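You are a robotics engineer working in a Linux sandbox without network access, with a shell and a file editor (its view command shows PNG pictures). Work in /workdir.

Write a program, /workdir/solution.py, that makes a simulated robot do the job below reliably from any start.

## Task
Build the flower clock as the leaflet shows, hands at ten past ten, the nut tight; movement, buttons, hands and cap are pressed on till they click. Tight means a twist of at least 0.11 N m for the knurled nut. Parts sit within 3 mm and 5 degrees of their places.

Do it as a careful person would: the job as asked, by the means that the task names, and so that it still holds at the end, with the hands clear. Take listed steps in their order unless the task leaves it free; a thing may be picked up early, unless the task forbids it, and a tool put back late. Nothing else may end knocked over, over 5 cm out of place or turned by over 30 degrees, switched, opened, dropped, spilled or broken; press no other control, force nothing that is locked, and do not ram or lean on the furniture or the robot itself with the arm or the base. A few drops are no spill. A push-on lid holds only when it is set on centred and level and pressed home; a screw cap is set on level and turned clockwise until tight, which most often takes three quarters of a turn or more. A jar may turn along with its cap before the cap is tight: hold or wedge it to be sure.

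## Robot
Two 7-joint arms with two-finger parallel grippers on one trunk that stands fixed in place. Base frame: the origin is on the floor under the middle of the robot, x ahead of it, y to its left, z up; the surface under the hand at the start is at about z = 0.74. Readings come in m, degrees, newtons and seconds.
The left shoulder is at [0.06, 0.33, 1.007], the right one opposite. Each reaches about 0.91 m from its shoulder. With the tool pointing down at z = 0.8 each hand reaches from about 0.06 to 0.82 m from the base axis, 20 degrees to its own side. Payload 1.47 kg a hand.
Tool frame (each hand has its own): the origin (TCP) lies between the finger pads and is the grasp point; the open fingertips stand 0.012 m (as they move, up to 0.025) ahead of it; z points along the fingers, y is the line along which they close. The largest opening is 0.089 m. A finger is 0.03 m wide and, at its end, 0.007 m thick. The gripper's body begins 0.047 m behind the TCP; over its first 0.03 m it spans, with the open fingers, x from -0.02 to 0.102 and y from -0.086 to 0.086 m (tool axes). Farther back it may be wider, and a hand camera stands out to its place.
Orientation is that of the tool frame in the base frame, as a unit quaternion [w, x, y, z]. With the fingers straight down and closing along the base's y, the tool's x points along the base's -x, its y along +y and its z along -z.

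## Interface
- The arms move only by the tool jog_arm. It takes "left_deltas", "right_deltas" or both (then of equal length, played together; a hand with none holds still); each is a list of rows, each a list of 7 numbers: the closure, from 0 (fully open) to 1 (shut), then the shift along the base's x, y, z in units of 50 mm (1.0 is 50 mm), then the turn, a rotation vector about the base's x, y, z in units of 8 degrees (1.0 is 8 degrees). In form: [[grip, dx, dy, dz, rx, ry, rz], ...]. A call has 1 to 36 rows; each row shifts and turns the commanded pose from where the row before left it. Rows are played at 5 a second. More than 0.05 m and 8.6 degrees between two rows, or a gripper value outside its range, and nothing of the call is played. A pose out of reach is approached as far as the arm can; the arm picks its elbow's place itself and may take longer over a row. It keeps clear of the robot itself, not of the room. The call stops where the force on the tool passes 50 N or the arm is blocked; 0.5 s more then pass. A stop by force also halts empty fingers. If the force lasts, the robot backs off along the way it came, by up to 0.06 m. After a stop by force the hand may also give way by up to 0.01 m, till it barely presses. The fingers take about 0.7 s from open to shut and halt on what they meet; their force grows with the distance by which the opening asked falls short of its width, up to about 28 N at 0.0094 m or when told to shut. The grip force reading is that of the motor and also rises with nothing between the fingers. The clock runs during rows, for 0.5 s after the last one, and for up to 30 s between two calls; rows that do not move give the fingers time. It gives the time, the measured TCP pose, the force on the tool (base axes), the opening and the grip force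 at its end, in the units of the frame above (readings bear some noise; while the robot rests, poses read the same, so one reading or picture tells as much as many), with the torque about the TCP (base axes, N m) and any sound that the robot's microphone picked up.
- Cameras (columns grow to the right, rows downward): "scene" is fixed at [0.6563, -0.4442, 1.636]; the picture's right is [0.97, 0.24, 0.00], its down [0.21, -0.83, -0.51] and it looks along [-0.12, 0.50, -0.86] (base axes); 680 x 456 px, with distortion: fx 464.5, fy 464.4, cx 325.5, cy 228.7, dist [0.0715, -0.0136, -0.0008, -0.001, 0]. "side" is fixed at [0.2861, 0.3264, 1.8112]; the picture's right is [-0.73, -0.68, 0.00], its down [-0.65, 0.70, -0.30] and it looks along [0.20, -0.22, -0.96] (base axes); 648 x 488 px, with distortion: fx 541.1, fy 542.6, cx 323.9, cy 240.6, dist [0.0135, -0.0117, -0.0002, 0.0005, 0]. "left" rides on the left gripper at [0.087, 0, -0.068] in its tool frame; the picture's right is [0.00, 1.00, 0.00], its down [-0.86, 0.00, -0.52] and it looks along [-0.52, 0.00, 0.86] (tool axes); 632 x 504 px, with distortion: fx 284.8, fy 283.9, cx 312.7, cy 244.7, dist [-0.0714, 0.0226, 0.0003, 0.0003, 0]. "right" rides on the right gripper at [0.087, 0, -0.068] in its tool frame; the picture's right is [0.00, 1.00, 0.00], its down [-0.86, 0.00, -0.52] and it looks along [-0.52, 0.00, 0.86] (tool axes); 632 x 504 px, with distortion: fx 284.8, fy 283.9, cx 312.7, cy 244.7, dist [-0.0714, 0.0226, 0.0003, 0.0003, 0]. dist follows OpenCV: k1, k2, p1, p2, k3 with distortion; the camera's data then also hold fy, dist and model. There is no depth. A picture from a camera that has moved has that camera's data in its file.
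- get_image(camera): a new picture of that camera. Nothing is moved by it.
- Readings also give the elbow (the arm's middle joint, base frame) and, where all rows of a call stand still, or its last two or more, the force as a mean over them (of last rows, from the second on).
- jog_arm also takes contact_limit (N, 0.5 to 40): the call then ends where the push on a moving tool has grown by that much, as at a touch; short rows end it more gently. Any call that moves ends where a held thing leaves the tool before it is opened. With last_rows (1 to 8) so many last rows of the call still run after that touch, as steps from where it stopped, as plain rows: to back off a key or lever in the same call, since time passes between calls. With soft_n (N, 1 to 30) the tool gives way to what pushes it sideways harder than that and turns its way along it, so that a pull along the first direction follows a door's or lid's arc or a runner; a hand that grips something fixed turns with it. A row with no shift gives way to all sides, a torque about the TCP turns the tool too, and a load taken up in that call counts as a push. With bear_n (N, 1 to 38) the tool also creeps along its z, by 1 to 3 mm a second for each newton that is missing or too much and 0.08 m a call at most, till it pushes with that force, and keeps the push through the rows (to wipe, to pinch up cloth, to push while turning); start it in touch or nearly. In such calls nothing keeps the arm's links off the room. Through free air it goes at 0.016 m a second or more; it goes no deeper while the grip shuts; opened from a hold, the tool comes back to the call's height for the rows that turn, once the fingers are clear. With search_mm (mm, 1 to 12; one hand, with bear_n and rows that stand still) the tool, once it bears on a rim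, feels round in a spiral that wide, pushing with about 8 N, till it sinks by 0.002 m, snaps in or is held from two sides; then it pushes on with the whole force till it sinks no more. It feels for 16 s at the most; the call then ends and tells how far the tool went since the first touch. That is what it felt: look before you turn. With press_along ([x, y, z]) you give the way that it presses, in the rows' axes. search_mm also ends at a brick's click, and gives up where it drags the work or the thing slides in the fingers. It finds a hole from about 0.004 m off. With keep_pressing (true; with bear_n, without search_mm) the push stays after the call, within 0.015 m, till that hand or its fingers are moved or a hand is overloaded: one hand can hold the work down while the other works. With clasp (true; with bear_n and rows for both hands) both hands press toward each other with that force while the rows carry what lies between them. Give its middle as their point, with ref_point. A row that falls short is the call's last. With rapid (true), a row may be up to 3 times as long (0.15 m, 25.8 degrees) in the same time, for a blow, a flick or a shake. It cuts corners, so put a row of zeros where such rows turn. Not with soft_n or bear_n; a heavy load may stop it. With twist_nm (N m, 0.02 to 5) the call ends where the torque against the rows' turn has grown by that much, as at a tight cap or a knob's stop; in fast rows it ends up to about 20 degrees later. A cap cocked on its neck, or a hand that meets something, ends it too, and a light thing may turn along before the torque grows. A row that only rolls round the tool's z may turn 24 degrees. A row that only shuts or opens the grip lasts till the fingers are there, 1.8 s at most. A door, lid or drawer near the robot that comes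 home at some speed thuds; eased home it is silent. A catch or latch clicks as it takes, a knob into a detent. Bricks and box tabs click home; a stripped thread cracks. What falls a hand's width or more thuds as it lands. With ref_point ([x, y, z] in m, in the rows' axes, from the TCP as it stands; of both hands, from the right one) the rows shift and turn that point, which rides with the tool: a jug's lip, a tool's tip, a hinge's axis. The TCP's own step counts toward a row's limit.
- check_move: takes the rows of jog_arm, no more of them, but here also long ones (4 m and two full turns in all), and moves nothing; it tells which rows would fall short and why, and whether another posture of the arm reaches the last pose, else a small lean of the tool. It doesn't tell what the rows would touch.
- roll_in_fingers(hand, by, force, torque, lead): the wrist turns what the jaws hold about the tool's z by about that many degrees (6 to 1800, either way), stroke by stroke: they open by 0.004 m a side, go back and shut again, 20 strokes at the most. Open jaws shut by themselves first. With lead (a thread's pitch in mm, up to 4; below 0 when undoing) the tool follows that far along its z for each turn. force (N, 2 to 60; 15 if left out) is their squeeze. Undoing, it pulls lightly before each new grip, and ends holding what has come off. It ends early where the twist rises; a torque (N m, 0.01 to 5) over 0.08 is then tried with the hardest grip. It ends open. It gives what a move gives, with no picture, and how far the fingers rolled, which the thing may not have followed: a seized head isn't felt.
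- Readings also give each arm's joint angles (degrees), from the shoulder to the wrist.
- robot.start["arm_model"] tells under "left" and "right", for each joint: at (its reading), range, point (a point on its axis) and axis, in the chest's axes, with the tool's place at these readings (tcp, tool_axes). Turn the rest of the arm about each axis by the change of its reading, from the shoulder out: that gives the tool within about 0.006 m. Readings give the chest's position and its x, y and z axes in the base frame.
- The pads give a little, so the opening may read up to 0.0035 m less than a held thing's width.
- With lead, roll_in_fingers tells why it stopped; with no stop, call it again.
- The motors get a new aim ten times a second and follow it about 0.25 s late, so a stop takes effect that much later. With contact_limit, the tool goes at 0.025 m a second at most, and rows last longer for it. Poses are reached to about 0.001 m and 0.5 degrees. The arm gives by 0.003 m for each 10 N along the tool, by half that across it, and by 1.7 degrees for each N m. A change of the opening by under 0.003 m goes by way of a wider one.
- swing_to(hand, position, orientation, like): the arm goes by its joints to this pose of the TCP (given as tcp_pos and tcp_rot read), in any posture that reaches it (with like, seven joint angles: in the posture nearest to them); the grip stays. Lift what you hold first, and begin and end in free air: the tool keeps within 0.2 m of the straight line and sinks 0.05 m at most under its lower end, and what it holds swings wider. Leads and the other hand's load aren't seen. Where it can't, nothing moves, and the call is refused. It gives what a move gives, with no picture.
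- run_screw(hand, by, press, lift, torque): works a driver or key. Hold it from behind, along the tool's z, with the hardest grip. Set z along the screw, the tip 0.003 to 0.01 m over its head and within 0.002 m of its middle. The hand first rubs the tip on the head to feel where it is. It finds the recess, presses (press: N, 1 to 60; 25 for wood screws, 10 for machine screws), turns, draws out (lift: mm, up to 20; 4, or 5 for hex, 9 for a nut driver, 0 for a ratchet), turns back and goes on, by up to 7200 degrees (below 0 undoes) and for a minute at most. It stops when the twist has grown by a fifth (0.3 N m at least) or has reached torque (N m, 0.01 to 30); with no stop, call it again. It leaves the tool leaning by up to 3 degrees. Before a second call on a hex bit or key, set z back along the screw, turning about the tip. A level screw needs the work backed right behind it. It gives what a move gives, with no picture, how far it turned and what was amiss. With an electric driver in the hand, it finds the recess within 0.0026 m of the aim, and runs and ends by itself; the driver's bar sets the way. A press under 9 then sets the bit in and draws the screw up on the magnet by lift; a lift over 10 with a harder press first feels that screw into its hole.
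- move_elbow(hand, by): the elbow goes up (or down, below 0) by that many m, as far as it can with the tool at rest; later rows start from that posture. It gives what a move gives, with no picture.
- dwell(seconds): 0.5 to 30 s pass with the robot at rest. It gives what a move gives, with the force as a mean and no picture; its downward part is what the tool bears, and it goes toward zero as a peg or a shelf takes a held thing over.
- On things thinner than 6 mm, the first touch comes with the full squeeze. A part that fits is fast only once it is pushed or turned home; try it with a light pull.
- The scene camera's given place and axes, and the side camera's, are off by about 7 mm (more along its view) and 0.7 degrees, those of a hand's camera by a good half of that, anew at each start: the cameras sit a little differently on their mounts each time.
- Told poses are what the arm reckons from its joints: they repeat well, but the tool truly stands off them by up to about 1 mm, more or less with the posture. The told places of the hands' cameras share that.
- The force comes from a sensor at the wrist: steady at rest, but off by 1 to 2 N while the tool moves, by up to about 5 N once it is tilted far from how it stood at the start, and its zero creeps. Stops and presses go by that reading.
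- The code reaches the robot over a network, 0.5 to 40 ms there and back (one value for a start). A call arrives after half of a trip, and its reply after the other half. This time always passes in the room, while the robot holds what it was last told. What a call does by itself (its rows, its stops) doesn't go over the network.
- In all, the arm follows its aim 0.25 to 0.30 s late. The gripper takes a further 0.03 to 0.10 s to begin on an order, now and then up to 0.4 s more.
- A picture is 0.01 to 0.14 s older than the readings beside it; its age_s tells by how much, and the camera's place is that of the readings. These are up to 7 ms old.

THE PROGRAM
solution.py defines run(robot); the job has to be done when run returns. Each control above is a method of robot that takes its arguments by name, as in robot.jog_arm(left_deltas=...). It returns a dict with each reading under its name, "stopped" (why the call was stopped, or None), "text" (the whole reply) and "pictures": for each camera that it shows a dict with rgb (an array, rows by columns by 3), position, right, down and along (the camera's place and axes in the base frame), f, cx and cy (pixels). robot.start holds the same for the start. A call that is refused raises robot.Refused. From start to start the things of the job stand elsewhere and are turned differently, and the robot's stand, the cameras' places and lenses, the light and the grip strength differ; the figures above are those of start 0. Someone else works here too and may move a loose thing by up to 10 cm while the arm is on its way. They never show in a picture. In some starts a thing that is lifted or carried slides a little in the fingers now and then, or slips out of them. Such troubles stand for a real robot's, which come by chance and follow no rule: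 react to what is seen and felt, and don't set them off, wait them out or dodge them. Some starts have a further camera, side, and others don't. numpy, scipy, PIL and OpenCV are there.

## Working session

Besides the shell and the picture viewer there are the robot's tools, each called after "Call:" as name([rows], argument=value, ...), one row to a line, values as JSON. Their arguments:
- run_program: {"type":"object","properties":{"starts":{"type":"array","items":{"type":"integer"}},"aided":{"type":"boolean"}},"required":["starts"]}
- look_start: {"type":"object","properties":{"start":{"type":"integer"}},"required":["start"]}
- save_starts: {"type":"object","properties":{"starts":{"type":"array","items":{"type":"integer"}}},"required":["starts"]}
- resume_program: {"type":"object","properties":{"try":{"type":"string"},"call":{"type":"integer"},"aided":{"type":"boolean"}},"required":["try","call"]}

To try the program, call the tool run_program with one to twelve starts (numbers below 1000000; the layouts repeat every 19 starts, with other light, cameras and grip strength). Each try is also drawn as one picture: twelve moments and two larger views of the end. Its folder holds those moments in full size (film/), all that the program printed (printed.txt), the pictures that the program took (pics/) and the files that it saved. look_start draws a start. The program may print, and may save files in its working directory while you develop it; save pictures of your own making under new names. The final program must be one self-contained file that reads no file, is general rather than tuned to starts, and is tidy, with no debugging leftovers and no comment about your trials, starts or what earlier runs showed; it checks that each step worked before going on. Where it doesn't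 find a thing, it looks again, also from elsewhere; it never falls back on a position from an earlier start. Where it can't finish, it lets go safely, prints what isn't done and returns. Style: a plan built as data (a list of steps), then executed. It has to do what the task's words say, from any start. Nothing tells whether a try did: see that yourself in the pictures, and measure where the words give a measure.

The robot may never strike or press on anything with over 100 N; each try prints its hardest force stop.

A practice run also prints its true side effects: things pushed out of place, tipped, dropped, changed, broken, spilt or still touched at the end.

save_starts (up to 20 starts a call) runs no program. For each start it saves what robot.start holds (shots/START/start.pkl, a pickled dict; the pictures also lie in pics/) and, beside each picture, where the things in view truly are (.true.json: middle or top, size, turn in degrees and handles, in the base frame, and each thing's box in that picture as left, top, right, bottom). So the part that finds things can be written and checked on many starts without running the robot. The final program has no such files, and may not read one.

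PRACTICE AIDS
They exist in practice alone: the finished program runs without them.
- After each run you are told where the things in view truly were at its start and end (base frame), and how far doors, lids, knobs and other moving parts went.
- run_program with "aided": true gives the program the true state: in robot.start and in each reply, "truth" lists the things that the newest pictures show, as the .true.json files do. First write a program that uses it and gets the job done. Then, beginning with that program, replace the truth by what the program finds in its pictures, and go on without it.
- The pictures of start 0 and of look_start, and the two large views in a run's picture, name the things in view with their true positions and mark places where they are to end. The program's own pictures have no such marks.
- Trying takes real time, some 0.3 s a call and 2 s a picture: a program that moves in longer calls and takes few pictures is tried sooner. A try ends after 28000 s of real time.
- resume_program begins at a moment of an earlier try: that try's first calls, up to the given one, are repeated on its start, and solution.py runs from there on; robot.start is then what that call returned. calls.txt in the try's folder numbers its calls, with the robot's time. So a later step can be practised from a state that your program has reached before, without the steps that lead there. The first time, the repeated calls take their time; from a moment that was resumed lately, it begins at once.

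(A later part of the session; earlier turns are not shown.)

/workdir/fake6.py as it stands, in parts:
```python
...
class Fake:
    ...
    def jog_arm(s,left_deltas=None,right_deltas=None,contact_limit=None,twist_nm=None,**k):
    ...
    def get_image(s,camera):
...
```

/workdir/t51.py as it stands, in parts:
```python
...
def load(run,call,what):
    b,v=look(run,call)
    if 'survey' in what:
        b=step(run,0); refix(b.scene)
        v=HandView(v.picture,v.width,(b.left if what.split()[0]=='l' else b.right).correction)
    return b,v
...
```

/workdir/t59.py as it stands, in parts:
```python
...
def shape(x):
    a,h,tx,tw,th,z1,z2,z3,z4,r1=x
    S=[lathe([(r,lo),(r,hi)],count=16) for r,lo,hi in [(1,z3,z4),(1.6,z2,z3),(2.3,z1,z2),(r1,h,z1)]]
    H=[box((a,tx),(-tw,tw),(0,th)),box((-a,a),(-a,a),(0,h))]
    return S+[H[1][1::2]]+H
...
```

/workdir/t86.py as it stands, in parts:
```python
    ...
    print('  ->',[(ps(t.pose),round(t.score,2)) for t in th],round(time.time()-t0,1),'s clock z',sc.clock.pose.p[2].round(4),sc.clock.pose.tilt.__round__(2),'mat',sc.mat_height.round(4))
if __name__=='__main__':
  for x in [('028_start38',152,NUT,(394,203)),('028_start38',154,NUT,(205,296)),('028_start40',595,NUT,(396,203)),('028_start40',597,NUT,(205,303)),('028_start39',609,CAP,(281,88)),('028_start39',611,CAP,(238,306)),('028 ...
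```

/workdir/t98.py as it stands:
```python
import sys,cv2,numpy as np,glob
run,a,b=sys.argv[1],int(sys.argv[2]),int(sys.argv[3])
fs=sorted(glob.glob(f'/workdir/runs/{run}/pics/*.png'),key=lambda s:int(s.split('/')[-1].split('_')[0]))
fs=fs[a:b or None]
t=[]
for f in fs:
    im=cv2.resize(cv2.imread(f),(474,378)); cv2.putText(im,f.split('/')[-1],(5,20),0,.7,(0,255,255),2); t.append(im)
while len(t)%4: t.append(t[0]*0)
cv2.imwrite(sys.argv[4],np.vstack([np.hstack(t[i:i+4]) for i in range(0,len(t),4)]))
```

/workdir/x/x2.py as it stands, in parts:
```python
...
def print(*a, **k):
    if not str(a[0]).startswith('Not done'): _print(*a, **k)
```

```bash
cd /workdir && awk '$2>290 && $2<520' runs/037_start86/calls.txt | awk '{printf "%s:%s:%s ", $1,$2,substr($4,1,3)}'; echo; ls runs/037_start86/pics | grep png | sort -n | tr '\n' ' ' | cut -c1-2500; grep -n "def screw" -A75 src/*.py | cut -d- -f3- | head -130
```

```text
153:290.5:jog 154:292.7:jog 155:293.7:jog 156:299.1:jog 157:299.1:get 158:301.7:jog 159:302.7:jog 160:302.7:get 161:303.9:jog 162:304.0:get 163:306.1:jog 164:307.0:jog 165:310.6:jog 166:311.6:jog 167:312.6:jog 168:313.6:jog 169:317.2:jog 170:317.2:get 171:318.3:jog 172:319.3:jog 173:320.3:jog 174:324.1:jog 175:325.0:jog 176:326.8:jog 177:328.6:jog 178:332.2:jog 179:332.2:get 180:333.3:jog 181:334.3:jog 182:335.3:jog 183:339.9:jog 184:340.9:jog 185:341.9:jog 186:342.8:jog 187:346.4:jog 188:346.5:get 189:347.6:jog 190:348.6:jog 191:349.5:jog 192:353.3:jog 193:354.3:jog 194:356.1:jog 195:357.9:jog 196:361.5:jog 197:361.5:get 198:362.6:jog 199:363.8:jog 200:364.8:jog 201:370.3:jog 202:371.3:jog 203:372.3:jog 204:373.3:jog 205:376.9:jog 206:376.9:get 207:378.0:jog 208:379.0:jog 209:380.0:jog 210:381.4:jog 211:382.4:jog 212:384.2:jog 213:385.2:jog 214:387.0:jog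 215:387.9:jog 216:389.7:jog 217:390.7:jog 218:392.5:jog 219:393.5:jog 220:395.3:jog 221:396.3:jog 222:398.1:jog 223:399.9:jog 224:401.8:jog 225:401.9:get 226:402.9:jog 227:403.9:jog 228:404.9:jog 229:410.9:jog 230:411.9:jog 231:412.9:jog 232:416.5:jog 233:416.5:get 234:417.6:jog 235:418.6:jog 236:419.6:jog 237:424.6:jog 238:425.6:jog 239:426.5:jog 240:427.5:jog 241:431.1:jog 242:431.1:get 243:432.2:jog 244:433.2:jog 245:434.2:jog 246:437.7:jog 247:438.7:jog 248:440.4:jog 249:441.4:jog 250:443.2:jog 251:444.2:jog 252:446.0:jog 253:447.0:jog 254:448.8:jog 255:449.8:jog 256:451.6:jog 257:452.5:jog 258:453.5:jog 259:455.3:jog 260:457.1:jog 261:459.9:jog 262:459.9:get 263:461.0:jog 264:462.2:jog 265:463.2:jog 266:464.3:jog 267:465.3:jog 268:467.1:jog 269:468.1:jog 270:469.8:jog 271:470.8:jog 272:472.6:jog 273:473.6:jog 274:475.4:jog 275:476.4:jog 276:477.4:jog 277:479.1:jog 278:480.9:jog 279:482.3:jog 280:482.4:get 281:485.0:jog 282:485.1:get 283:487.7:jog 284:487.8:get 285:488.8:jog 286:489.6:jog 287:492.4:jog 288:492.4:get 289:496.6:jog 290:496.7:get 291:497.9:jog 292:497.9:get 293:500.8:jog 294:500.8:get 295:502.6:jog 296:504.0:jog 297:506.2:jog 298:507.2:jog 299:510.8:jog 300:510.8:get 301:513.2:jog 302:513.3:get 303:515.5:jog 304:516.5:jog 305:517.9:jog 306:517.9:get 
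000_left.png 000_right.png 000_scene.png 000_side.png 005_left.png 007_left.png 011_right.png 013_right.png 016_right.png 018_right.png 021_right.png 026_left.png 029_left.png 037_left.png 039_left.png 041_left.png 050_left.png 053_left.png 061_left.png 070_left.png 073_left.png 081_left.png 088_left.png 096_left.png 104_left.png 107_left.png 115_left.png 121_left.png 128_left.png 130_left.png 140_left.png 142_left.png 144_left.png 152_left.png 155_left.png 159_left.png 161_left.png 168_left.png 170_left.png 180_left.png 182_left.png 189_left.png 192_left.png 194_left.png 203_left.png 212_left.png 222_left.png 232_left.png 242_left.png 262_left.png 271_left.png 280_left.png 301_left.png 320_left.png 322_left.png 325_left.png 329_left.png 331_left.png 333_left.png 335_left.png 341_left.png 343_left.png 348_left.png 350_left.png 356_left.png 358_left.png 362_left.png 367_right.png 374_right.png 379_right.png 386_right.png 388_right.png 392_right.png 394_right.png 400_right.png 402_right.png 406_right.png 408_right.png 415_right.png 417_right.png 421_right.png 423_right.png 429_right.png 431_right.png 433_right.png 438_right.png 440_right.png 446_right.png 448_right.png 452_right.png 454_right.png 460_right.png 463_right.png 467_right.png 471_left.png 477_left.png 479_left.png 483_left.png 488_right.png 494_right.png 496_right.png 498_right.png 502_right.png 506_left.png 513_left.png 515_left.png 517_left.png 521_left.png 525_left.png 531_left.png 533_left.png 537_left.png 541_right.png 549_right.png 551_right.png 558_right.png 562_right.png 570_right.png 572_right.png 579_right.png 583_left.png 589_left.png 591_left.png 600_left.png 
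src/h_builder.py:480:    def screw(self, step, target):
        """Runs the nut down stroke by stroke, leaning on it so that the case cannot turn along, and tightens it."""
        arm = self.arm
        self.check_thread(target)
        for count in range(16):
            arm.shift(arm.downward * GIVE * step.force)
            stroke = arm.rows(rotation=-UP * (WRIST_RANGE + arm.side * arm.roll), turn_step=20)
            tight = arm.play(stroke, twist_nm=0.06) and self.tighten(step)
            arm.ease()
            if tight:
                return
            if count == 0:
                self.check_thread(target)
            self.regrip(target)
        raise Trouble("the nut did not come tight")

    def check_thread(self, target):
        """A nut that has slid down the shaft and is loose there is upside down: it is set aside to be turned over."""
        if self.gap(target) < 2 * MM and not self.arm.caught():
            self.set_down()
            self.top = -UP
            raise Trouble("the nut is upside down")

    def tighten(self, step):
        """Turns in small steps till the twist is enough; gives up if the wrist's range ends or the twist fades."""
        arm, twists = self.arm, []
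        while arm.side * arm.roll > -WRIST_RANGE - 10 and len(twists) < 24:
            slipping = len(twists) > 3 and 0.07 < twists[-1] < twists[-4] + 0.02
            wanted = 2.5 * step.force if slipping else 1.5 * step.force
            arm.shift(arm.downward * GIVE * max(wanted - (arm.push - arm.free_push), 0))
            arm.play(arm.rows(rotation=-UP * 5, turn_step=3) + arm.rows() * 4)
            twists.append(arm.twist - arm.free_twist)
            if twists[-1] > TIGHT and np.mean(twists[-2:]) > 0.8 * TIGHT:
                return True
            if len(twists) > 4 and max(twists[-4:]) < 0.05:
                break
        return False

    def regrip(self, target):
        """Lets the nut go, winds the wrist back, and grips the nut again on its axis."""
        arm, grip = self.arm, self.arm.load.grip
        arm.open_to(grip.width + 10 * MM)
        arm.play(arm.rows(rotation=UP * (WRIST_RANGE - arm.side * arm.roll), turn_step=23) + arm.rows() * 2)
        nut = self.scene.clock.pose * target
        if not self.see_clock(arm.look(), [nut(solid * (1, 1, 1.6)) for solid in NUT.body]):
            raise Trouble("the clock is not where it was")
        nut = self.scene.clock.pose * target
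        tool = Pose(nut.p + UP * (grip.clearance + tip_reach(grip.width)), pointing_down(tool_yaw(arm.pose)))
        arm.move(tool)
        arm.close_on(Load(NUT, grip, tool.inverse() * nut))

    # ------------------------------------------------------------ checking

    def seen_at(self, view, step, height):
        """The step's part as a picture shows it at about a height over its seat."""
        clock, kind = self.scene.clock, step.kind
        place = (clock.pose * step.seat).shifted(UP * height)
        behind = [solid for solid in clock.body if solid[:, 2].max() > place.p[2] + kind.height + 1 * MM]
        spread = [0.5 * MM, 0.5 * MM, 2 * MM, 0.01, 0.01, 0.01 if kind.round else 4]
        reaches = (4, 3, 2, 1.5) if kind.small else (8, 5, 3, 2, 1.5)
        place = roughly(view, kind.shape, kind.swivelled(place), 2, behind)[0] if kind.swivel else place
        return judge(view, kind, Fit([view], kind.shape, place, spread, behind=behind, reaches=reaches), behind)

    def on_seat(self, step, heights=(0,)):
        """The step's part, if it is seen on its seat or at one of the heights over it."""
        arm, clock = self.arm, self.scene.clock
        for turned in (0, 70, 70):
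            place = clock.pose * step.seat
            spin = -turned * arm.side * np.sign(arm.roll)
            self.go(Pose(place.p if turned else arm.pose.p, turn(UP * spin) @ arm.pose.R))
            view = arm.look()
            if step.kind is DIAL or self.see_clock(view, [place(solid) for solid in step.kind.body]):
                seen = best_of(self.seen_at(view, step, height) for height in heights)
                enough = 0.6 if step.kind in (NUT, BRASS_WASHER) else 0.75 * FOUND
                slack = 8 * MM if step.kind is DIAL else 2.5 * MM      # the case may have shifted unseen under the dial
                if seen.score > enough and flat(seen.pose.p - (clock.pose * step.seat).p) < slack:
```

```bash
cd /workdir && python t98.py 037_start86 40 56 v/b.png; sed -n 555,680p src/h_builder.py; grep -n "^TIGHT" src/*.py
```

```text
                if seen.score > enough and flat(seen.pose.p - (clock.pose * step.seat).p) < slack:
                    return seen
        return None

    def confirm(self, step, seen):
        """Whether the step's part, as seen, is in its place; if so, it is taken for a part of the clock."""
        if seen is None:
            return False
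        miss, loose = (self.scene.clock.pose * step.seat).inverse() * seen.pose, step.fasten is Builder.lay
        if loose and abs(miss.p[2]) > 3.5 * MM or abs(miss.yaw) > (3 if loose else 5):
            return False
        self.add_to_clock(step.kind, seen.pose if step.kind is DIAL else seen.pose * Pose(-miss.p))
        return True

    def add_to_clock(self, kind, pose):
        clock = self.scene.clock
        if kind is DIAL:
            below = pose.inverse() * Pose((*pose.p[:2], clock.pose.p[2]), clock.pose.R)
            self.fitted = [(CASE, below)] + [(part, below * seat) for part, seat in self.fitted]
            self.base, clock.pose = DIAL, pose
        else:
            self.fitted.append((kind, clock.pose.inverse() * pose))
        clock.kind = assembly(self.base, self.fitted)
        self.loose.remove(kind)
        self.scene.things = [thing for thing in self.scene.things if thing.kind in self.loose]

    def let_go(self):
        """Leaves what the hand holds at a free spot, or where it is if it is fast there, and raises the hand."""
        arm = self.arm
        if arm.load and not arm.caught():
            self.set_down()
        arm.open_to(min(arm.width + 8 * MM, OPEN))
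        self.go(arm.pose)

    def take_in_place(self, step, thing):
        """Grips the step's part where it was left, on or over its seat."""
        planner = Planner(self.scene)
        options = planner.grasps(self.arm, thing, step.kind.grip)
        grasp = cheapest(options, f"the {step.name} cannot be reached")[1]
        self.grasp(thing, grasp)

    def push_down(self, step):
        """Pushes a washer that hangs on the shaft onto its seat, with a fingertip on either side of the shaft."""
        arm, seat = self.arm, self.scene.clock.pose * step.seat
        arm.opening = 13 * MM
        tool = Pose(seat.p + UP * (step.kind.height + tip_reach(arm.opening)), pointing_down(tool_yaw(arm.pose)))
        self.go(tool)
        if arm.feel(tool.p - arm.pose.p, 3, step=3 * MM) and arm.pose.p[2] > tool.p[2] + 3 * MM:
            arm.wiggle(2 * MM, 2)
            arm.feel(tool.p - arm.pose.p, 5)
        self.go(tool)

    def left_over_seat(self, step):
        """The step's part, if an earlier attempt has left it on or over its seat."""
        place = self.scene.clock.pose * step.seat
        options = [(arm.strain(tool) + 3 * (arm is not self.arm), arm, tool)
                   for arm in (self.left, self.right) for lean in (0, 24)
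                   for tool in [Pose(place.p, pointing_down(azimuth(place.p - arm.shoulder) + 180, lean))]]
        self.look_from(*cheapest(options, f"the place of the {step.name} cannot be reached")[1:])
        return self.on_seat(step, np.arange(0, 21, 4) * MM)

    def carry_out(self, step):
        """Does one step, in several attempts if need be; tells whether it is done."""
        fast, self.offered, self.top, self.searches, self.set_downs = False, False, None, 0, 0
        deadline = self.arm.time + PATIENCE
        for attempt in range(8):
            if self.searches == len(SEARCH_ROLLS) or self.arm.time > deadline:
                break
            try:
                seen = None
                if attempt:
                    self.let_go()
                    overview = self.find_clock()
                    seen = self.left_over_seat(step) if self.offered else None
                    if seen and step.kind.grip.gentle:
                        self.push_down(step)
                        seen = self.left_over_seat(step)
                    if fast and self.confirm(step, seen):
                        return True
                    if not seen:
                        self.note_small_things(overview)
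                fast, target = step.fasten is Builder.lay, step.seat
                if seen:
                    self.take_in_place(step, seen)
                else:
                    self.take(step)
                    target = self.bring(step)
                self.lower(step, target)
                step.fasten(self, step, target)
                fast = True
                self.release()
                if self.confirm(step, self.on_seat(step)):
                    return True
                print(f"{step.name}: it is not seen in its place")
            except self.mishaps as trouble:
                print(f"{step.name}: {trouble}")
        return False

    def withdraw(self):
        """Empties the hand, in the last resort onto what lies under it, and takes it clear of the work."""
        for last in (False, False, True):
            try:
                if last and self.arm.load:
                    self.arm.feel(-UP * 0.18, step=5 * MM)
                    self.release()
                self.let_go()
                return self.park()
            except self.mishaps as trouble:
                print(trouble)
src/h_builder.py:8:TIGHT, WRIST_RANGE = 0.17, 150
```

View /workdir/v/b.png

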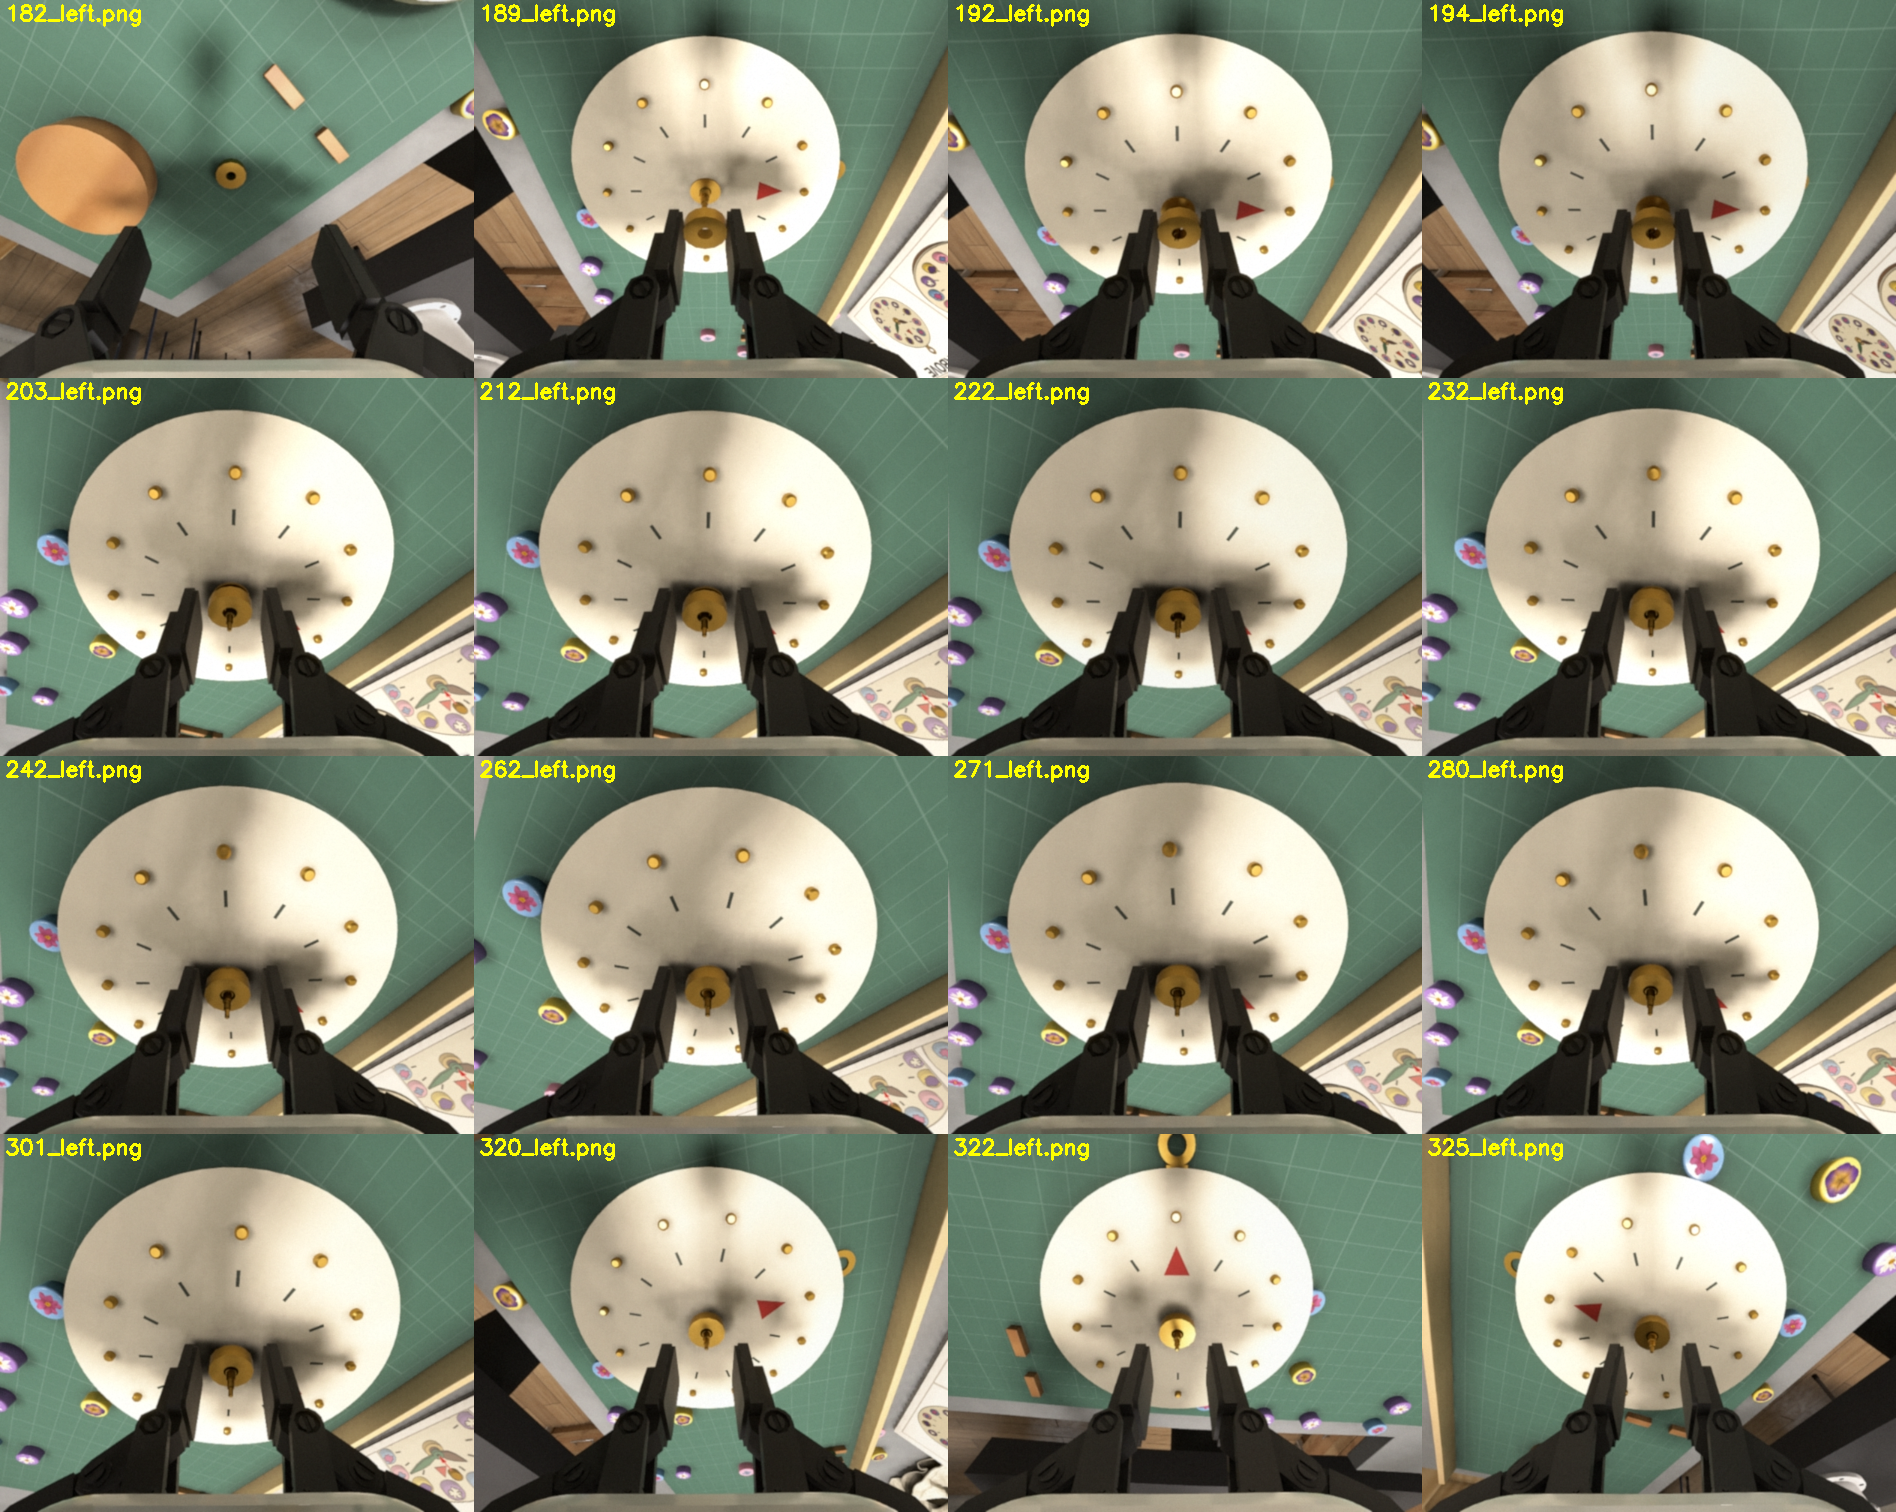

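```bash
cd /workdir && ls runs/037_start86/pics | head -8; cat runs/037_start86/pics/322_left.json 2>/dev/null | head -c 900; echo; cat start0/pics/000_left.json | head -c 900
```

```text
000_left.json
000_left.png
000_right.json
000_right.png
000_scene.json
000_scene.png
000_side.json
000_side.png
{"position": [0.6292, 0.127, 0.911], "right": [0.1215, -0.9925, 0.0056], "down": [-0.8514, -0.1013, 0.5145], "along": [-0.5102, -0.0673, -0.8574], "f": 284.8, "cx": 312.7, "cy": 244.7, "fy": 283.9, "dist": [-0.0714, 0.0226, 0.0003, 0.0003, 0], "model": "radial", "age_s": 0.03}
{"position": [0.484, 0.3269, 1.0651], "right": [-0.002, 1.0, 0.0015], "down": [0.8547, 0.0009, 0.5192], "along": [0.5192, 0.0023, -0.8547], "f": 284.8, "cx": 312.7, "cy": 244.7, "fy": 283.9, "dist": [-0.0714, 0.0226, 0.0003, 0.0003, 0], "model": "radial", "age_s": 0.023}
```

```bash
cd /workdir && cat > t99.py <<'EOF'
import sys,glob,json,cv2,numpy as np
def top(f,c,z,half=0.11,px=0.0004):
    J=json.load(open(f[:-4]+'.json')); im=cv2.imread(f)
    g=np.arange(-half,half,px); Y,X=np.meshgrid(-g,-g)
    P=np.stack([c[0]+X,c[1]+Y,np.full_like(X,z)],-1)-J['position']
    R=np.array([J['right'],J['down'],J['along']]); Q=P@R.T
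    K=np.array([[J['f'],0,J['cx']],[0,J['fy'],J['cy']],[0,0,1]])
    uv,_=cv2.projectPoints(Q.reshape(-1,3),np.zeros(3),np.zeros(3),K,np.array(J['dist'],float))
    uv=uv.reshape(*X.shape,2).astype(np.float32)
    return cv2.remap(im,uv[...,0],uv[...,1],cv2.INTER_LINEAR)
if __name__=='__main__':
    t=[]
    for n in (168,170,189,194,203,212,222,232,242,262,271,280,301,320,322,325,331,600):
        f=f'runs/037_start86/pics/{n:03d}_left.png'
        im=top(f,(0.546,0.120),0.779,px=0.0007); h=im.shape[0]//2
        cv2.line(im,(h,0),(h,2*h),(255,0,0),1); cv2.line(im,(0,h),(2*h,h),(255,0,0),1)
        cv2.putText(im,str(n),(5,20),0,.7,(0,255,255),2); t.append(im)
    cv2.imwrite('v/b.png',np.vstack([np.hstack(t[i:i+6]) for i in range(0,18,6)]))
EOF
python t99.py
```

```text
(no output)
```

View /workdir/v/b.png

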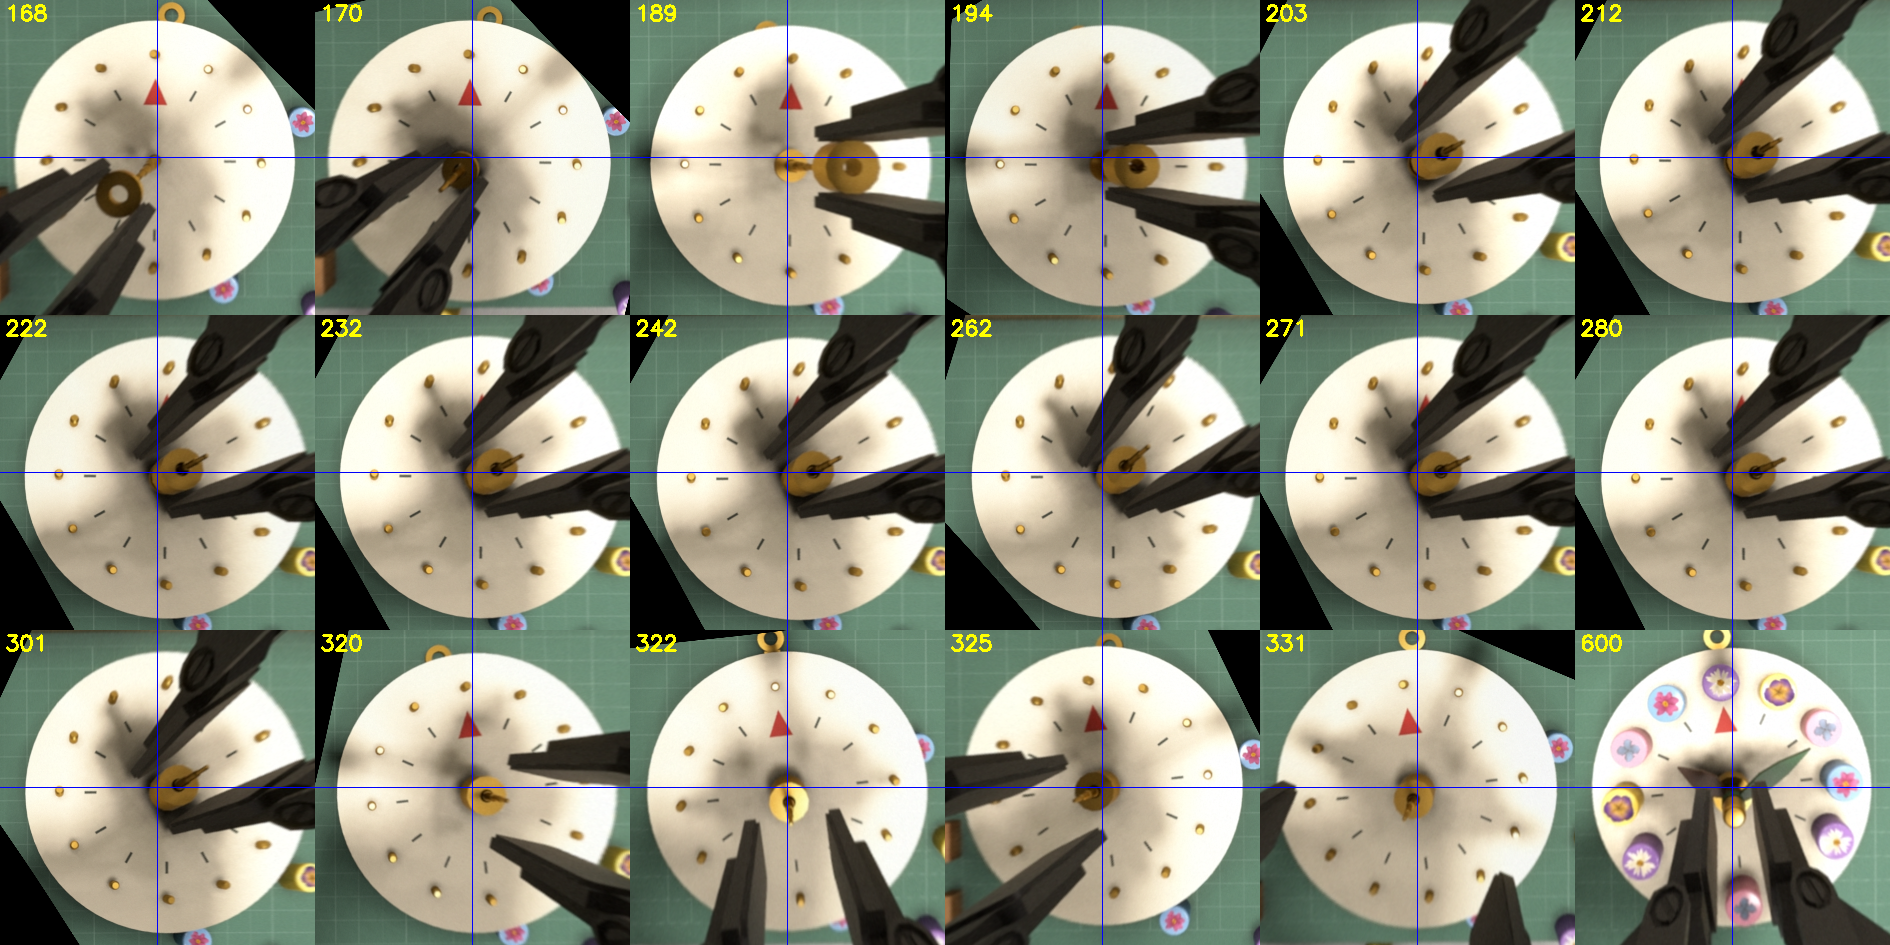

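```bash
cd /workdir; grep -n "def ease" -A16 src/*.py | cut -d- -f3-; grep -n "def release" -A22 src/*.py | cut -d- -f3-; grep -n "def play" -A32 src/*.py | cut -d- -f3-;  grep -n "def rows" -A22 src/*.py | cut -d- -f3-; grep -n "def close_on" -A22 src/*.py | cut -d- -f3-; grep -n "def roll" -A8 src/*.py | cut -d- -f3-; grep -n "def read" -A26 src/*.py | cut -d- -f3-; grep -n "def open_to" -A12 src/*.py | cut -d- -f3-; grep -n "def shift" -A8 src/*.py | cut -d- -f3-; grep -n "^NUT" -A4 src/*.py
```

```text
src/f_arm.py:152:    def ease(self):
        """Backs off till the tool hardly presses."""
        for _ in range(3):
            if self.push - self.free_push < 1.2:
                break
            self.shift(-self.downward * 0.9 * GIVE * (self.push - self.free_push))

    def wrist(self, tool):
        return tool.p - WRIST_BEHIND_TCP * tool.R[:, 2] - self.shoulder

    def stretch(self, tool):
        """The distance from the shoulder to the end of the forearm, which lies beside the tool's axis."""
        x, y, z = self.wrist(tool) @ tool.R
        return np.hypot(np.hypot(x, y) - WRIST_OFFSET, z)

    def roll_at(self, tool):
        """The last joint's angle at a pose, with the elbow straight up."""
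src/h_builder.py:368:    def release(self):
        arm = self.arm
        arm.open_to(arm.load.grip.width + 7 * MM)

    def set_down(self):
        """Leaves the held part at a spot that is seen to be free."""
        arm, load, self.offered = self.arm, self.arm.load, False
        self.set_downs += 1
        for _ in range(3):
            options = Planner(self.scene).set_downs(arm, load)
            options = [(cost + abs(arm.spin_to(tool)) / 50, tool) for cost, tool in options]
            tool = cheapest(options, "no place is free")[1]
            self.go(tool)
            self.note_small_things(arm.look())
            if all(flat(thing.middle - tool(load.pose.p)) > 40 * MM for thing in self.scene.things):
                break
        arm.move(tool.shifted(UP * 20 * MM))
        arm.feel(-UP * 26 * MM, step=3 * MM)
        thing = Thing(load.kind, arm.pose * load.pose, score=2.0)
        thing.pose = thing.pose.levelled() if thing.pose.tilt < 45 else thing.pose
        self.top = None if self.top is None else thing.pose.R[:, 2]
        self.release()
        self.scene.things.append(thing)
src/f_arm.py:81:    def play(self, rows, **limits):
        """Plays rows; tells whether one of the limits ended them."""
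        for first in range(0, len(rows), 36):
            self.read(self.robot.jog_arm(**{self.hand + "_deltas": rows[first:first + 36]}, **limits))
            if self.load and not self.holds():
                self.load = None
                raise Trouble("the part slipped out of the fingers")
            if self.stopped and not limits:
                raise Trouble(self.stopped)
            if self.stopped:
                return True
        return False

    def rest(self, count=3):
        self.play(self.rows() * count)

    def move(self, goal, step=20 * MM):
        self.play(self.rows_between(self.pose, goal, step) + self.rows())

    def shift(self, by, step=20 * MM):
        self.play(self.rows(by, step=step) + self.rows())

    def feel(self, by, limit=2.0, step=2 * MM, aside=None):
        """Moves, after a small step aside, till the tool meets something; tells whether it did."""
        rows = [] if aside is None else self.rows(aside, step=step)
        return self.play(rows + self.rows(by, step=step) + self.rows(), contact_limit=limit)

    def weave(self, radius, limit, petals=4, sink=0.0):
        """Goes to and fro in a rosette, sinking at each petal; ends where the tool is held back."""
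        rosette = [heading(90 * k) * radius * np.sin(np.pi * k) - UP * sink * np.ceil(k)
                   for k in np.arange(8 * petals + 1) / 8]
        self.play([self.rows(step)[0] for step in np.diff(rosette, axis=0)], contact_limit=limit)

src/f_arm.py:73:    def rows(self, shift=(0, 0, 0), rotation=(0, 0, 0), step=40 * MM, turn_step=8.4):
        count = int(np.ceil(max(np.linalg.norm(shift) / step, np.linalg.norm(rotation) / turn_step, 1)))
        row = np.r_[1 - self.opening / OPEN, np.array(shift) / ROW_SHIFT / count, np.array(rotation) / ROW_TURN / count]
        return [row.tolist()] * count

src/f_arm.py:78:    def rows_between(self, start, goal, step=40 * MM):
        return self.rows(goal.p - start.p, turn_of(goal.R @ start.R.T), step)

    def play(self, rows, **limits):
        """Plays rows; tells whether one of the limits ended them."""
        for first in range(0, len(rows), 36):
            self.read(self.robot.jog_arm(**{self.hand + "_deltas": rows[first:first + 36]}, **limits))
            if self.load and not self.holds():
                self.load = None
                raise Trouble("the part slipped out of the fingers")
            if self.stopped and not limits:
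                raise Trouble(self.stopped)
            if self.stopped:
                return True
        return False

    def rest(self, count=3):
        self.play(self.rows() * count)

    def move(self, goal, step=20 * MM):
        self.play(self.rows_between(self.pose, goal, step) + self.rows())

    def shift(self, by, step=20 * MM):
src/f_arm.py:131:    def close_on(self, load):
        self.opening = load.grip.width - 4.5 * MM if load.grip.gentle else 0.0
        self.free_twist = self.twist
        self.play(self.rows())
        self.load = load
        if not self.holds():
            self.load = None
            raise Trouble("the fingers did not close on the part")

    def grip_higher(self, by):
        """Takes a new grip on a load that stands on something."""
        load = self.load
        self.open_to(load.grip.width + 6 * MM)
        self.shift(UP * by)
        self.close_on(replace(load, pose=load.pose.shifted(UP * by)))

    @property
    def downward(self):
        """The way to move for a push straight down."""
        return -UP - OUTWARD_DRIFT * heading(azimuth(self.pose.p - self.shoulder))

    def ease(self):
        """Backs off till the tool hardly presses."""
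src/f_arm.py:167:    def roll_at(self, tool):
        """The last joint's angle at a pose, with the elbow straight up."""
        return wrap(180 + self.side * (tool_yaw(tool) - azimuth(self.wrist(tool))))

    def upright_at(self, point, roll):
        """The tool pointing straight down at a point, with the last joint at roll."""
        return Pose(point, pointing_down(azimuth(point - self.shoulder) + self.side * (roll - 180)))

    def spin_to(self, goal):
src/f_arm.py:46:    def read(self, reply):
        w, x, y, z = reply[self.hand + "_tcp_rot"]
        self.pose = Pose(self.bias + reply[self.hand + "_tcp_pos"], Rotation.from_quat([x, y, z, w]).as_matrix())
        self.width = max(reply[self.hand + "_gripper_width"], 0.0)
        self.squeeze = reply[self.hand + "_grasp_force"]
        self.push = reply[self.hand + "_wrist_force"][2]
        self.twist = reply[self.hand + "_ft_torque"][2]
        self.roll = reply[self.hand + "_joint angles"][6]
        self.elbow = reply[self.hand + "_elbow"] - self.shoulder
        self.time, self.stopped = reply["time"], reply.get("stopped")
        self.sounds += re.findall("snap|pop", str(reply.get("heard")))
        self.popped |= "pop" in self.sounds

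    def look(self):
        view = HandView(self.robot.get_image(camera=self.hand)["pictures"][self.hand], self.width, self.correction)
        self.bias += 0.4 * (view.tool.p - self.pose.p)
        self.pose = view.tool
        return view

    def holds(self):
        lost = "left the tool" in str(self.stopped)
        return abs(self.width - self.load.grip.width) < 3 * MM and self.squeeze > 0.8 and not lost

    @property
    def clicked(self):
        return self.sounds[-1:] == ["snap"]

src/f_arm.py:127:    def open_to(self, opening):
        self.opening, self.load = min(opening, OPEN), None
        self.play(self.rows())

    def close_on(self, load):
        self.opening = load.grip.width - 4.5 * MM if load.grip.gentle else 0.0
        self.free_twist = self.twist
        self.play(self.rows())
        self.load = load
        if not self.holds():
            self.load = None
            raise Trouble("the fingers did not close on the part")

src/a_head.py:72:    def shifted(self, by):
        return Pose(self.p + by, self.R)

    def nudged(self, step):
        """Shifted by step[:3] and turned about its origin by step[3:], both in the outer axes."""
        return Pose(self.p + step[:3], turn(step[3:]) @ self.R)

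    def levelled(self):
        """Set upright by the shortest turn."""

src/f_arm.py:100:    def shift(self, by, step=20 * MM):
        self.play(self.rows(by, step=step) + self.rows())

    def feel(self, by, limit=2.0, step=2 * MM, aside=None):
        """Moves, after a small step aside, till the tool meets something; tells whether it did."""
        rows = [] if aside is None else self.rows(aside, step=step)
        return self.play(rows + self.rows(by, step=step) + self.rows(), contact_limit=limit)

    def weave(self, radius, limit, petals=4, sink=0.0):
src/c_parts.py:184:NUT = round_part("nut", [(12.37, 0), (12.37, 8)], 4.05, [(6.5, BRASSY)], "brass yellow", 2.5)
src/c_parts.py:185:NUT.grip = replace(NUT.grip, leans=(0,), offsets=(0,))
src/c_parts.py-186-CAP = round_part("cap", [(6.3, 0), (6.3, 8), (5.85, 9.15), (4.8, 9.6)], 0, [(3, BRASSY)], "brass yellow", 3)
src/c_parts.py:187:NUT.carry, CAP.carry = (replace(kind.carry, least_bite=0.5 * MM) for kind in (NUT, CAP))
src/c_parts.py-188-BUTTONS = [button("purple", 1.6, "cream yellow brass wood"), button("yellow", 5, "pansy"),
src/c_parts.py-189-           button("pink", 2.5, "slate"), button("blue", 4.5, "rose")]
src/c_parts.py-190-HOUR_HAND = clock_hand("hour hand", "brown chestnut", 2.49, [(7, 2.95), (16, 6.95), (25.9, 5.6), (40.1, 0)])
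src/c_parts.py-191-MINUTE_HAND = clock_hand("minute hand", "green", 1.86, [(7, 2.6), (22.9, 5.46), (36.7, 4.36), (56.2, 0)])
```

```bash
cd /workdir && grep -n "^GIVE\|^OUTWARD_DRIFT\|^OPEN\|^ROW_SHIFT\|GIVE =\|OUTWARD_DRIFT =" src/*.py; cat > solution.py <<'EOF'
import numpy as np
def run(robot):
    def show(tag, r):
        q = r["left_tcp_rot"]
        print(tag, "t %.1f" % r["time"], "pos", np.round(r["left_tcp_pos"], 4), "yaw %.1f" % np.degrees(2*np.arctan2(q[2], q[1])),
              "F", np.round(r["left_wrist_force"], 1), "T", np.round(r["left_ft_torque"], 3), "w %.4f" % r["left_gripper_width"],
              "j7", r["left_joint angles"][6], r.get("stopped"))
        return r
    def jog(tag, g, dz=0.0, rz=0.0, rest=3):
        return show(tag, robot.jog_arm(left_deltas=[[g, 0, 0, dz / .05, 0, 0, rz / 8]] + [[g, 0, 0, 0, 0, 0, 0]] * rest))
    r = show("start", robot.start)
    robot.get_image(camera="left")
    r = jog("open", 1 - 0.0317 / 0.089, rest=4)
    robot.get_image(camera="left")
    for k in range(4):
        r = jog("wind", 1 - 0.035 / 0.089, rz=7.5, rest=0)
    f0 = r["left_wrist_force"][2]
    r = jog("close", 1.0, rest=5)
    robot.get_image(camera="left")
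    for k in range(3):
        r = jog("lean", 1.0, dz=-0.0003 * max(20 - (r["left_wrist_force"][2] - f0), 0))
    for k in range(14):
        r = jog("undo", 1.0, rz=2.0)
    robot.get_image(camera="left")
EOF
```

```text
src/d_gripper.py:5:OPEN = 88.8 * MM
src/f_arm.py:5:ROW_SHIFT, ROW_TURN = 50 * MM, 8.0
src/f_arm.py:7:GIVE = 0.55 * MM            # how far the tool yields upward for each newton
src/f_arm.py:8:OUTWARD_DRIFT = 0.22        # pressed down, it would slide away from the shoulder by this share of the way
```

Call:
resume_program(try="037_start86", call=278, aided=false)

```text
start 86: the program ran to its end; ended at 512 s after 27 calls; force stops 0; side effects: clock washer is still touched; clock dial is still touched; clock nut is still touched; picture: runs/038_start86/film.png
truly, at the start (base frame, m): rubber washer middle [0.432, 0.265, 0.758], turned -90.0 degrees; brass washer middle [0.492, 0.265, 0.758], turned -90.0 degrees; clock dial middle [0.552, 0.42, 0.774], turned -55.0 degrees; clock movement middle [0.619, -0.058, 0.774], turned 165.0 degrees; knurled nut middle [0.471, 0.339, 0.753], turned 173.0 degrees; purple flower button middle [0.439, -0.162, 0.754], turned 150.0 degrees; yellow flower button middle [0.379, 0.166, 0.745], turned 30.0 degrees; pink flower button middle [0.601, -0.241, 0.754], turned -68.0 degrees; blue flower button middle [0.43, 0.077, 0.754], turned -70.0 degrees; purple flower button middle [0.405, 0.0, 0.754], turned -27.0 degrees; yellow flower button middle [0.482, -0.017, 0.754], turned -168.0 degrees; pink flower button middle [0.729, -0.133, 0.745], turned -88.0 degrees; blue flower button middle [0.563, 0.013, 0.754], turned 5.0 degrees; purple flower button middle [0.401, -0.064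, 0.754], turned 61.0 degrees; yellow flower button middle [0.747, -0.205, 0.745], turned 32.0 degrees; pink flower button middle [0.538, -0.175, 0.754], turned -169.0 degrees
truly, at the end (base frame, m): rubber washer middle [0.545, 0.118, 0.774], turned -103.0 degrees; brass washer middle [0.545, 0.119, 0.782], turned -128.0 degrees; clock dial middle [0.545, 0.118, 0.777], turned -82.0 degrees; clock movement middle [0.551, 0.119, 0.782], turned -83.0 degrees; knurled nut middle [0.545, 0.118, 0.787], turned -69.0 degrees; purple flower button middle [0.439, -0.162, 0.754], turned 150.0 degrees; yellow flower button middle [0.379, 0.166, 0.745], turned 30.0 degrees; pink flower button middle [0.601, -0.241, 0.754], turned -68.0 degrees; blue flower button middle [0.43, 0.077, 0.754], turned -70.0 degrees; purple flower button middle [0.405, 0.0, 0.754], turned -27.0 degrees; yellow flower button middle [0.482, -0.017, 0.754], turned -168.0 degrees; pink flower button middle [0.729, -0.133, 0.745], turned -88.0 degrees; blue flower button middle [0.563, 0.013, 0.754], turned 5.0 degrees; purple flower button middle [0.401, -0.064, 0.754], turned 61.0 degrees; yellow flower button middle [0.747, -0.205, 0.745], turned 32.0 degrees; pink flower button middle [0.538, -0.175, 0.754], turned -169.0 degrees
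12 j7 93.3 None
wind t 484.0 pos [0.5431 0.1168 0.8072] yaw 84.4 F [ 0.1  0.2 -0.1] T [-0.02  0.01  0.  ] w 0.0352 j7 99.9 None
wind t 484.8 pos [0.5432 0.1167 0.8073] yaw 91.9 F [ 0.2  0.1 -0.3] T [-0.01  0.03  0.01] w 0.0352 j7 106.8 None
wind t 485.5 pos [0.5433 0.1169 0.8073] yaw 99.7 F [ 0.2  0.  -0.1] T [0.01 0.03 0.01] w 0.0352 j7 113.9 None
wind t 486.3 pos [0.5434 0.1172 0.8073] yaw 107.1 F [ 0.1  0.1 -0.1] T [-0.01  0.02  0.01] w 0.0352 j7 120.8 None
close t 488.3 pos [0.5435 0.117  0.8074] yaw 107.0 F [0.7 0.2 0.1] T [-0.03  0.02  0.02] w 0.0248 j7 120.7 None
lean t 489.8 pos [0.5435 0.117  0.8072] yaw 107.0 F [-2.9  1.5 10.3] T [0.03 0.13 0.01] w 0.0248 j7 120.6 None
lean t 491.1 pos [0.5436 0.1169 0.8065] yaw 107.0 F [-4.7  2.4 14.6] T [0.08 0.23 0.  ] w 0.0248 j7 120.6 None
lean t 492.5 pos [0.5437 0.1168 0.8065] yaw 107.0 F [-5.6  2.8 16.5] T [0.11 0.26 0.01] w 0.0248 j7 120.6 None
undo t 493.9 pos [0.5444 0.1164 0.8066] yaw 108.7 F [-5.7  2.6 17.8] T [ 0.18  0.29 -0.26] w 0.0248 j7 122.1 None
undo t 495.3 pos [0.5445 0.1165 0.8066] yaw 110.5 F [-4.4  2.4 17.3] T [ 0.12  0.35 -0.21] w 0.0248 j7 123.7 None
undo t 496.7 pos [0.5445 0.1166 0.8066] yaw 112.6 F [-3.4  2.2 15.4] T [ 0.16  0.33 -0.22] w 0.0248 j7 125.6 None
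undo t 498.1 pos [0.5446 0.1165 0.8066] yaw 114.9 F [-3.5  3.5 16.8] T [ 0.11  0.3  -0.18] w 0.0248 j7 127.8 None
undo t 499.5 pos [0.5446 0.1166 0.8066] yaw 116.6 F [-3.5  2.5 15.4] T [ 0.11  0.31 -0.18] w 0.0248 j7 129.3 None
undo t 500.9 pos [0.5446 0.1166 0.8066] yaw 118.6 F [-3.9  3.2 17. ] T [ 0.09  0.29 -0.16] w 0.0248 j7 131.2 None
undo t 502.3 pos [0.5448 0.1164 0.8066] yaw 120.7 F [-2.7  2.3 14.9] T [ 0.1   0.26 -0.14] w 0.0244 j7 133.0 None
undo t 503.6 pos [0.5449 0.1162 0.8066] yaw 122.8 F [-2.7  2.7 15. ] T [ 0.11  0.24 -0.14] w 0.0244 j7 135.0 None
undo t 505.0 pos [0.5451 0.1161 0.8067] yaw 124.7 F [-3.   1.8 15.1] T [ 0.1   0.12 -0.07] w 0.0240 j7 136.8 None
undo t 506.4 pos [0.5452 0.1161 0.8067] yaw 126.9 F [-4.2  2.4 17.3] T [ 0.1   0.14 -0.06] w 0.0240 j7 138.8 None
undo t 507.8 pos [0.5453 0.116  0.8067] yaw 129.3 F [-3.3  1.1 15.4] T [0.09 0.22 0.18] w 0.0236 j7 140.9 None
undo t 509.2 pos [0.5454 0.1159 0.8068] yaw 131.2 F [-1.1  0.2 13.7] T [0.2  0.38 0.09] w 0.0232 j7 142.6 None
undo t 510.6 pos [0.5456 0.1158 0.8068] yaw 133.0 F [-1.   0.5 14.3] T [ 0.08  0.21 -0.04] w 0.0232 j7 144.3 None
undo t 512.0 pos [0.5458 0.1154 0.8067] yaw 134.6 F [-1.7  1.3 16.4] T [ 0.1   0.18 -0.23] w 0.0232 j7 145.9 None
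```

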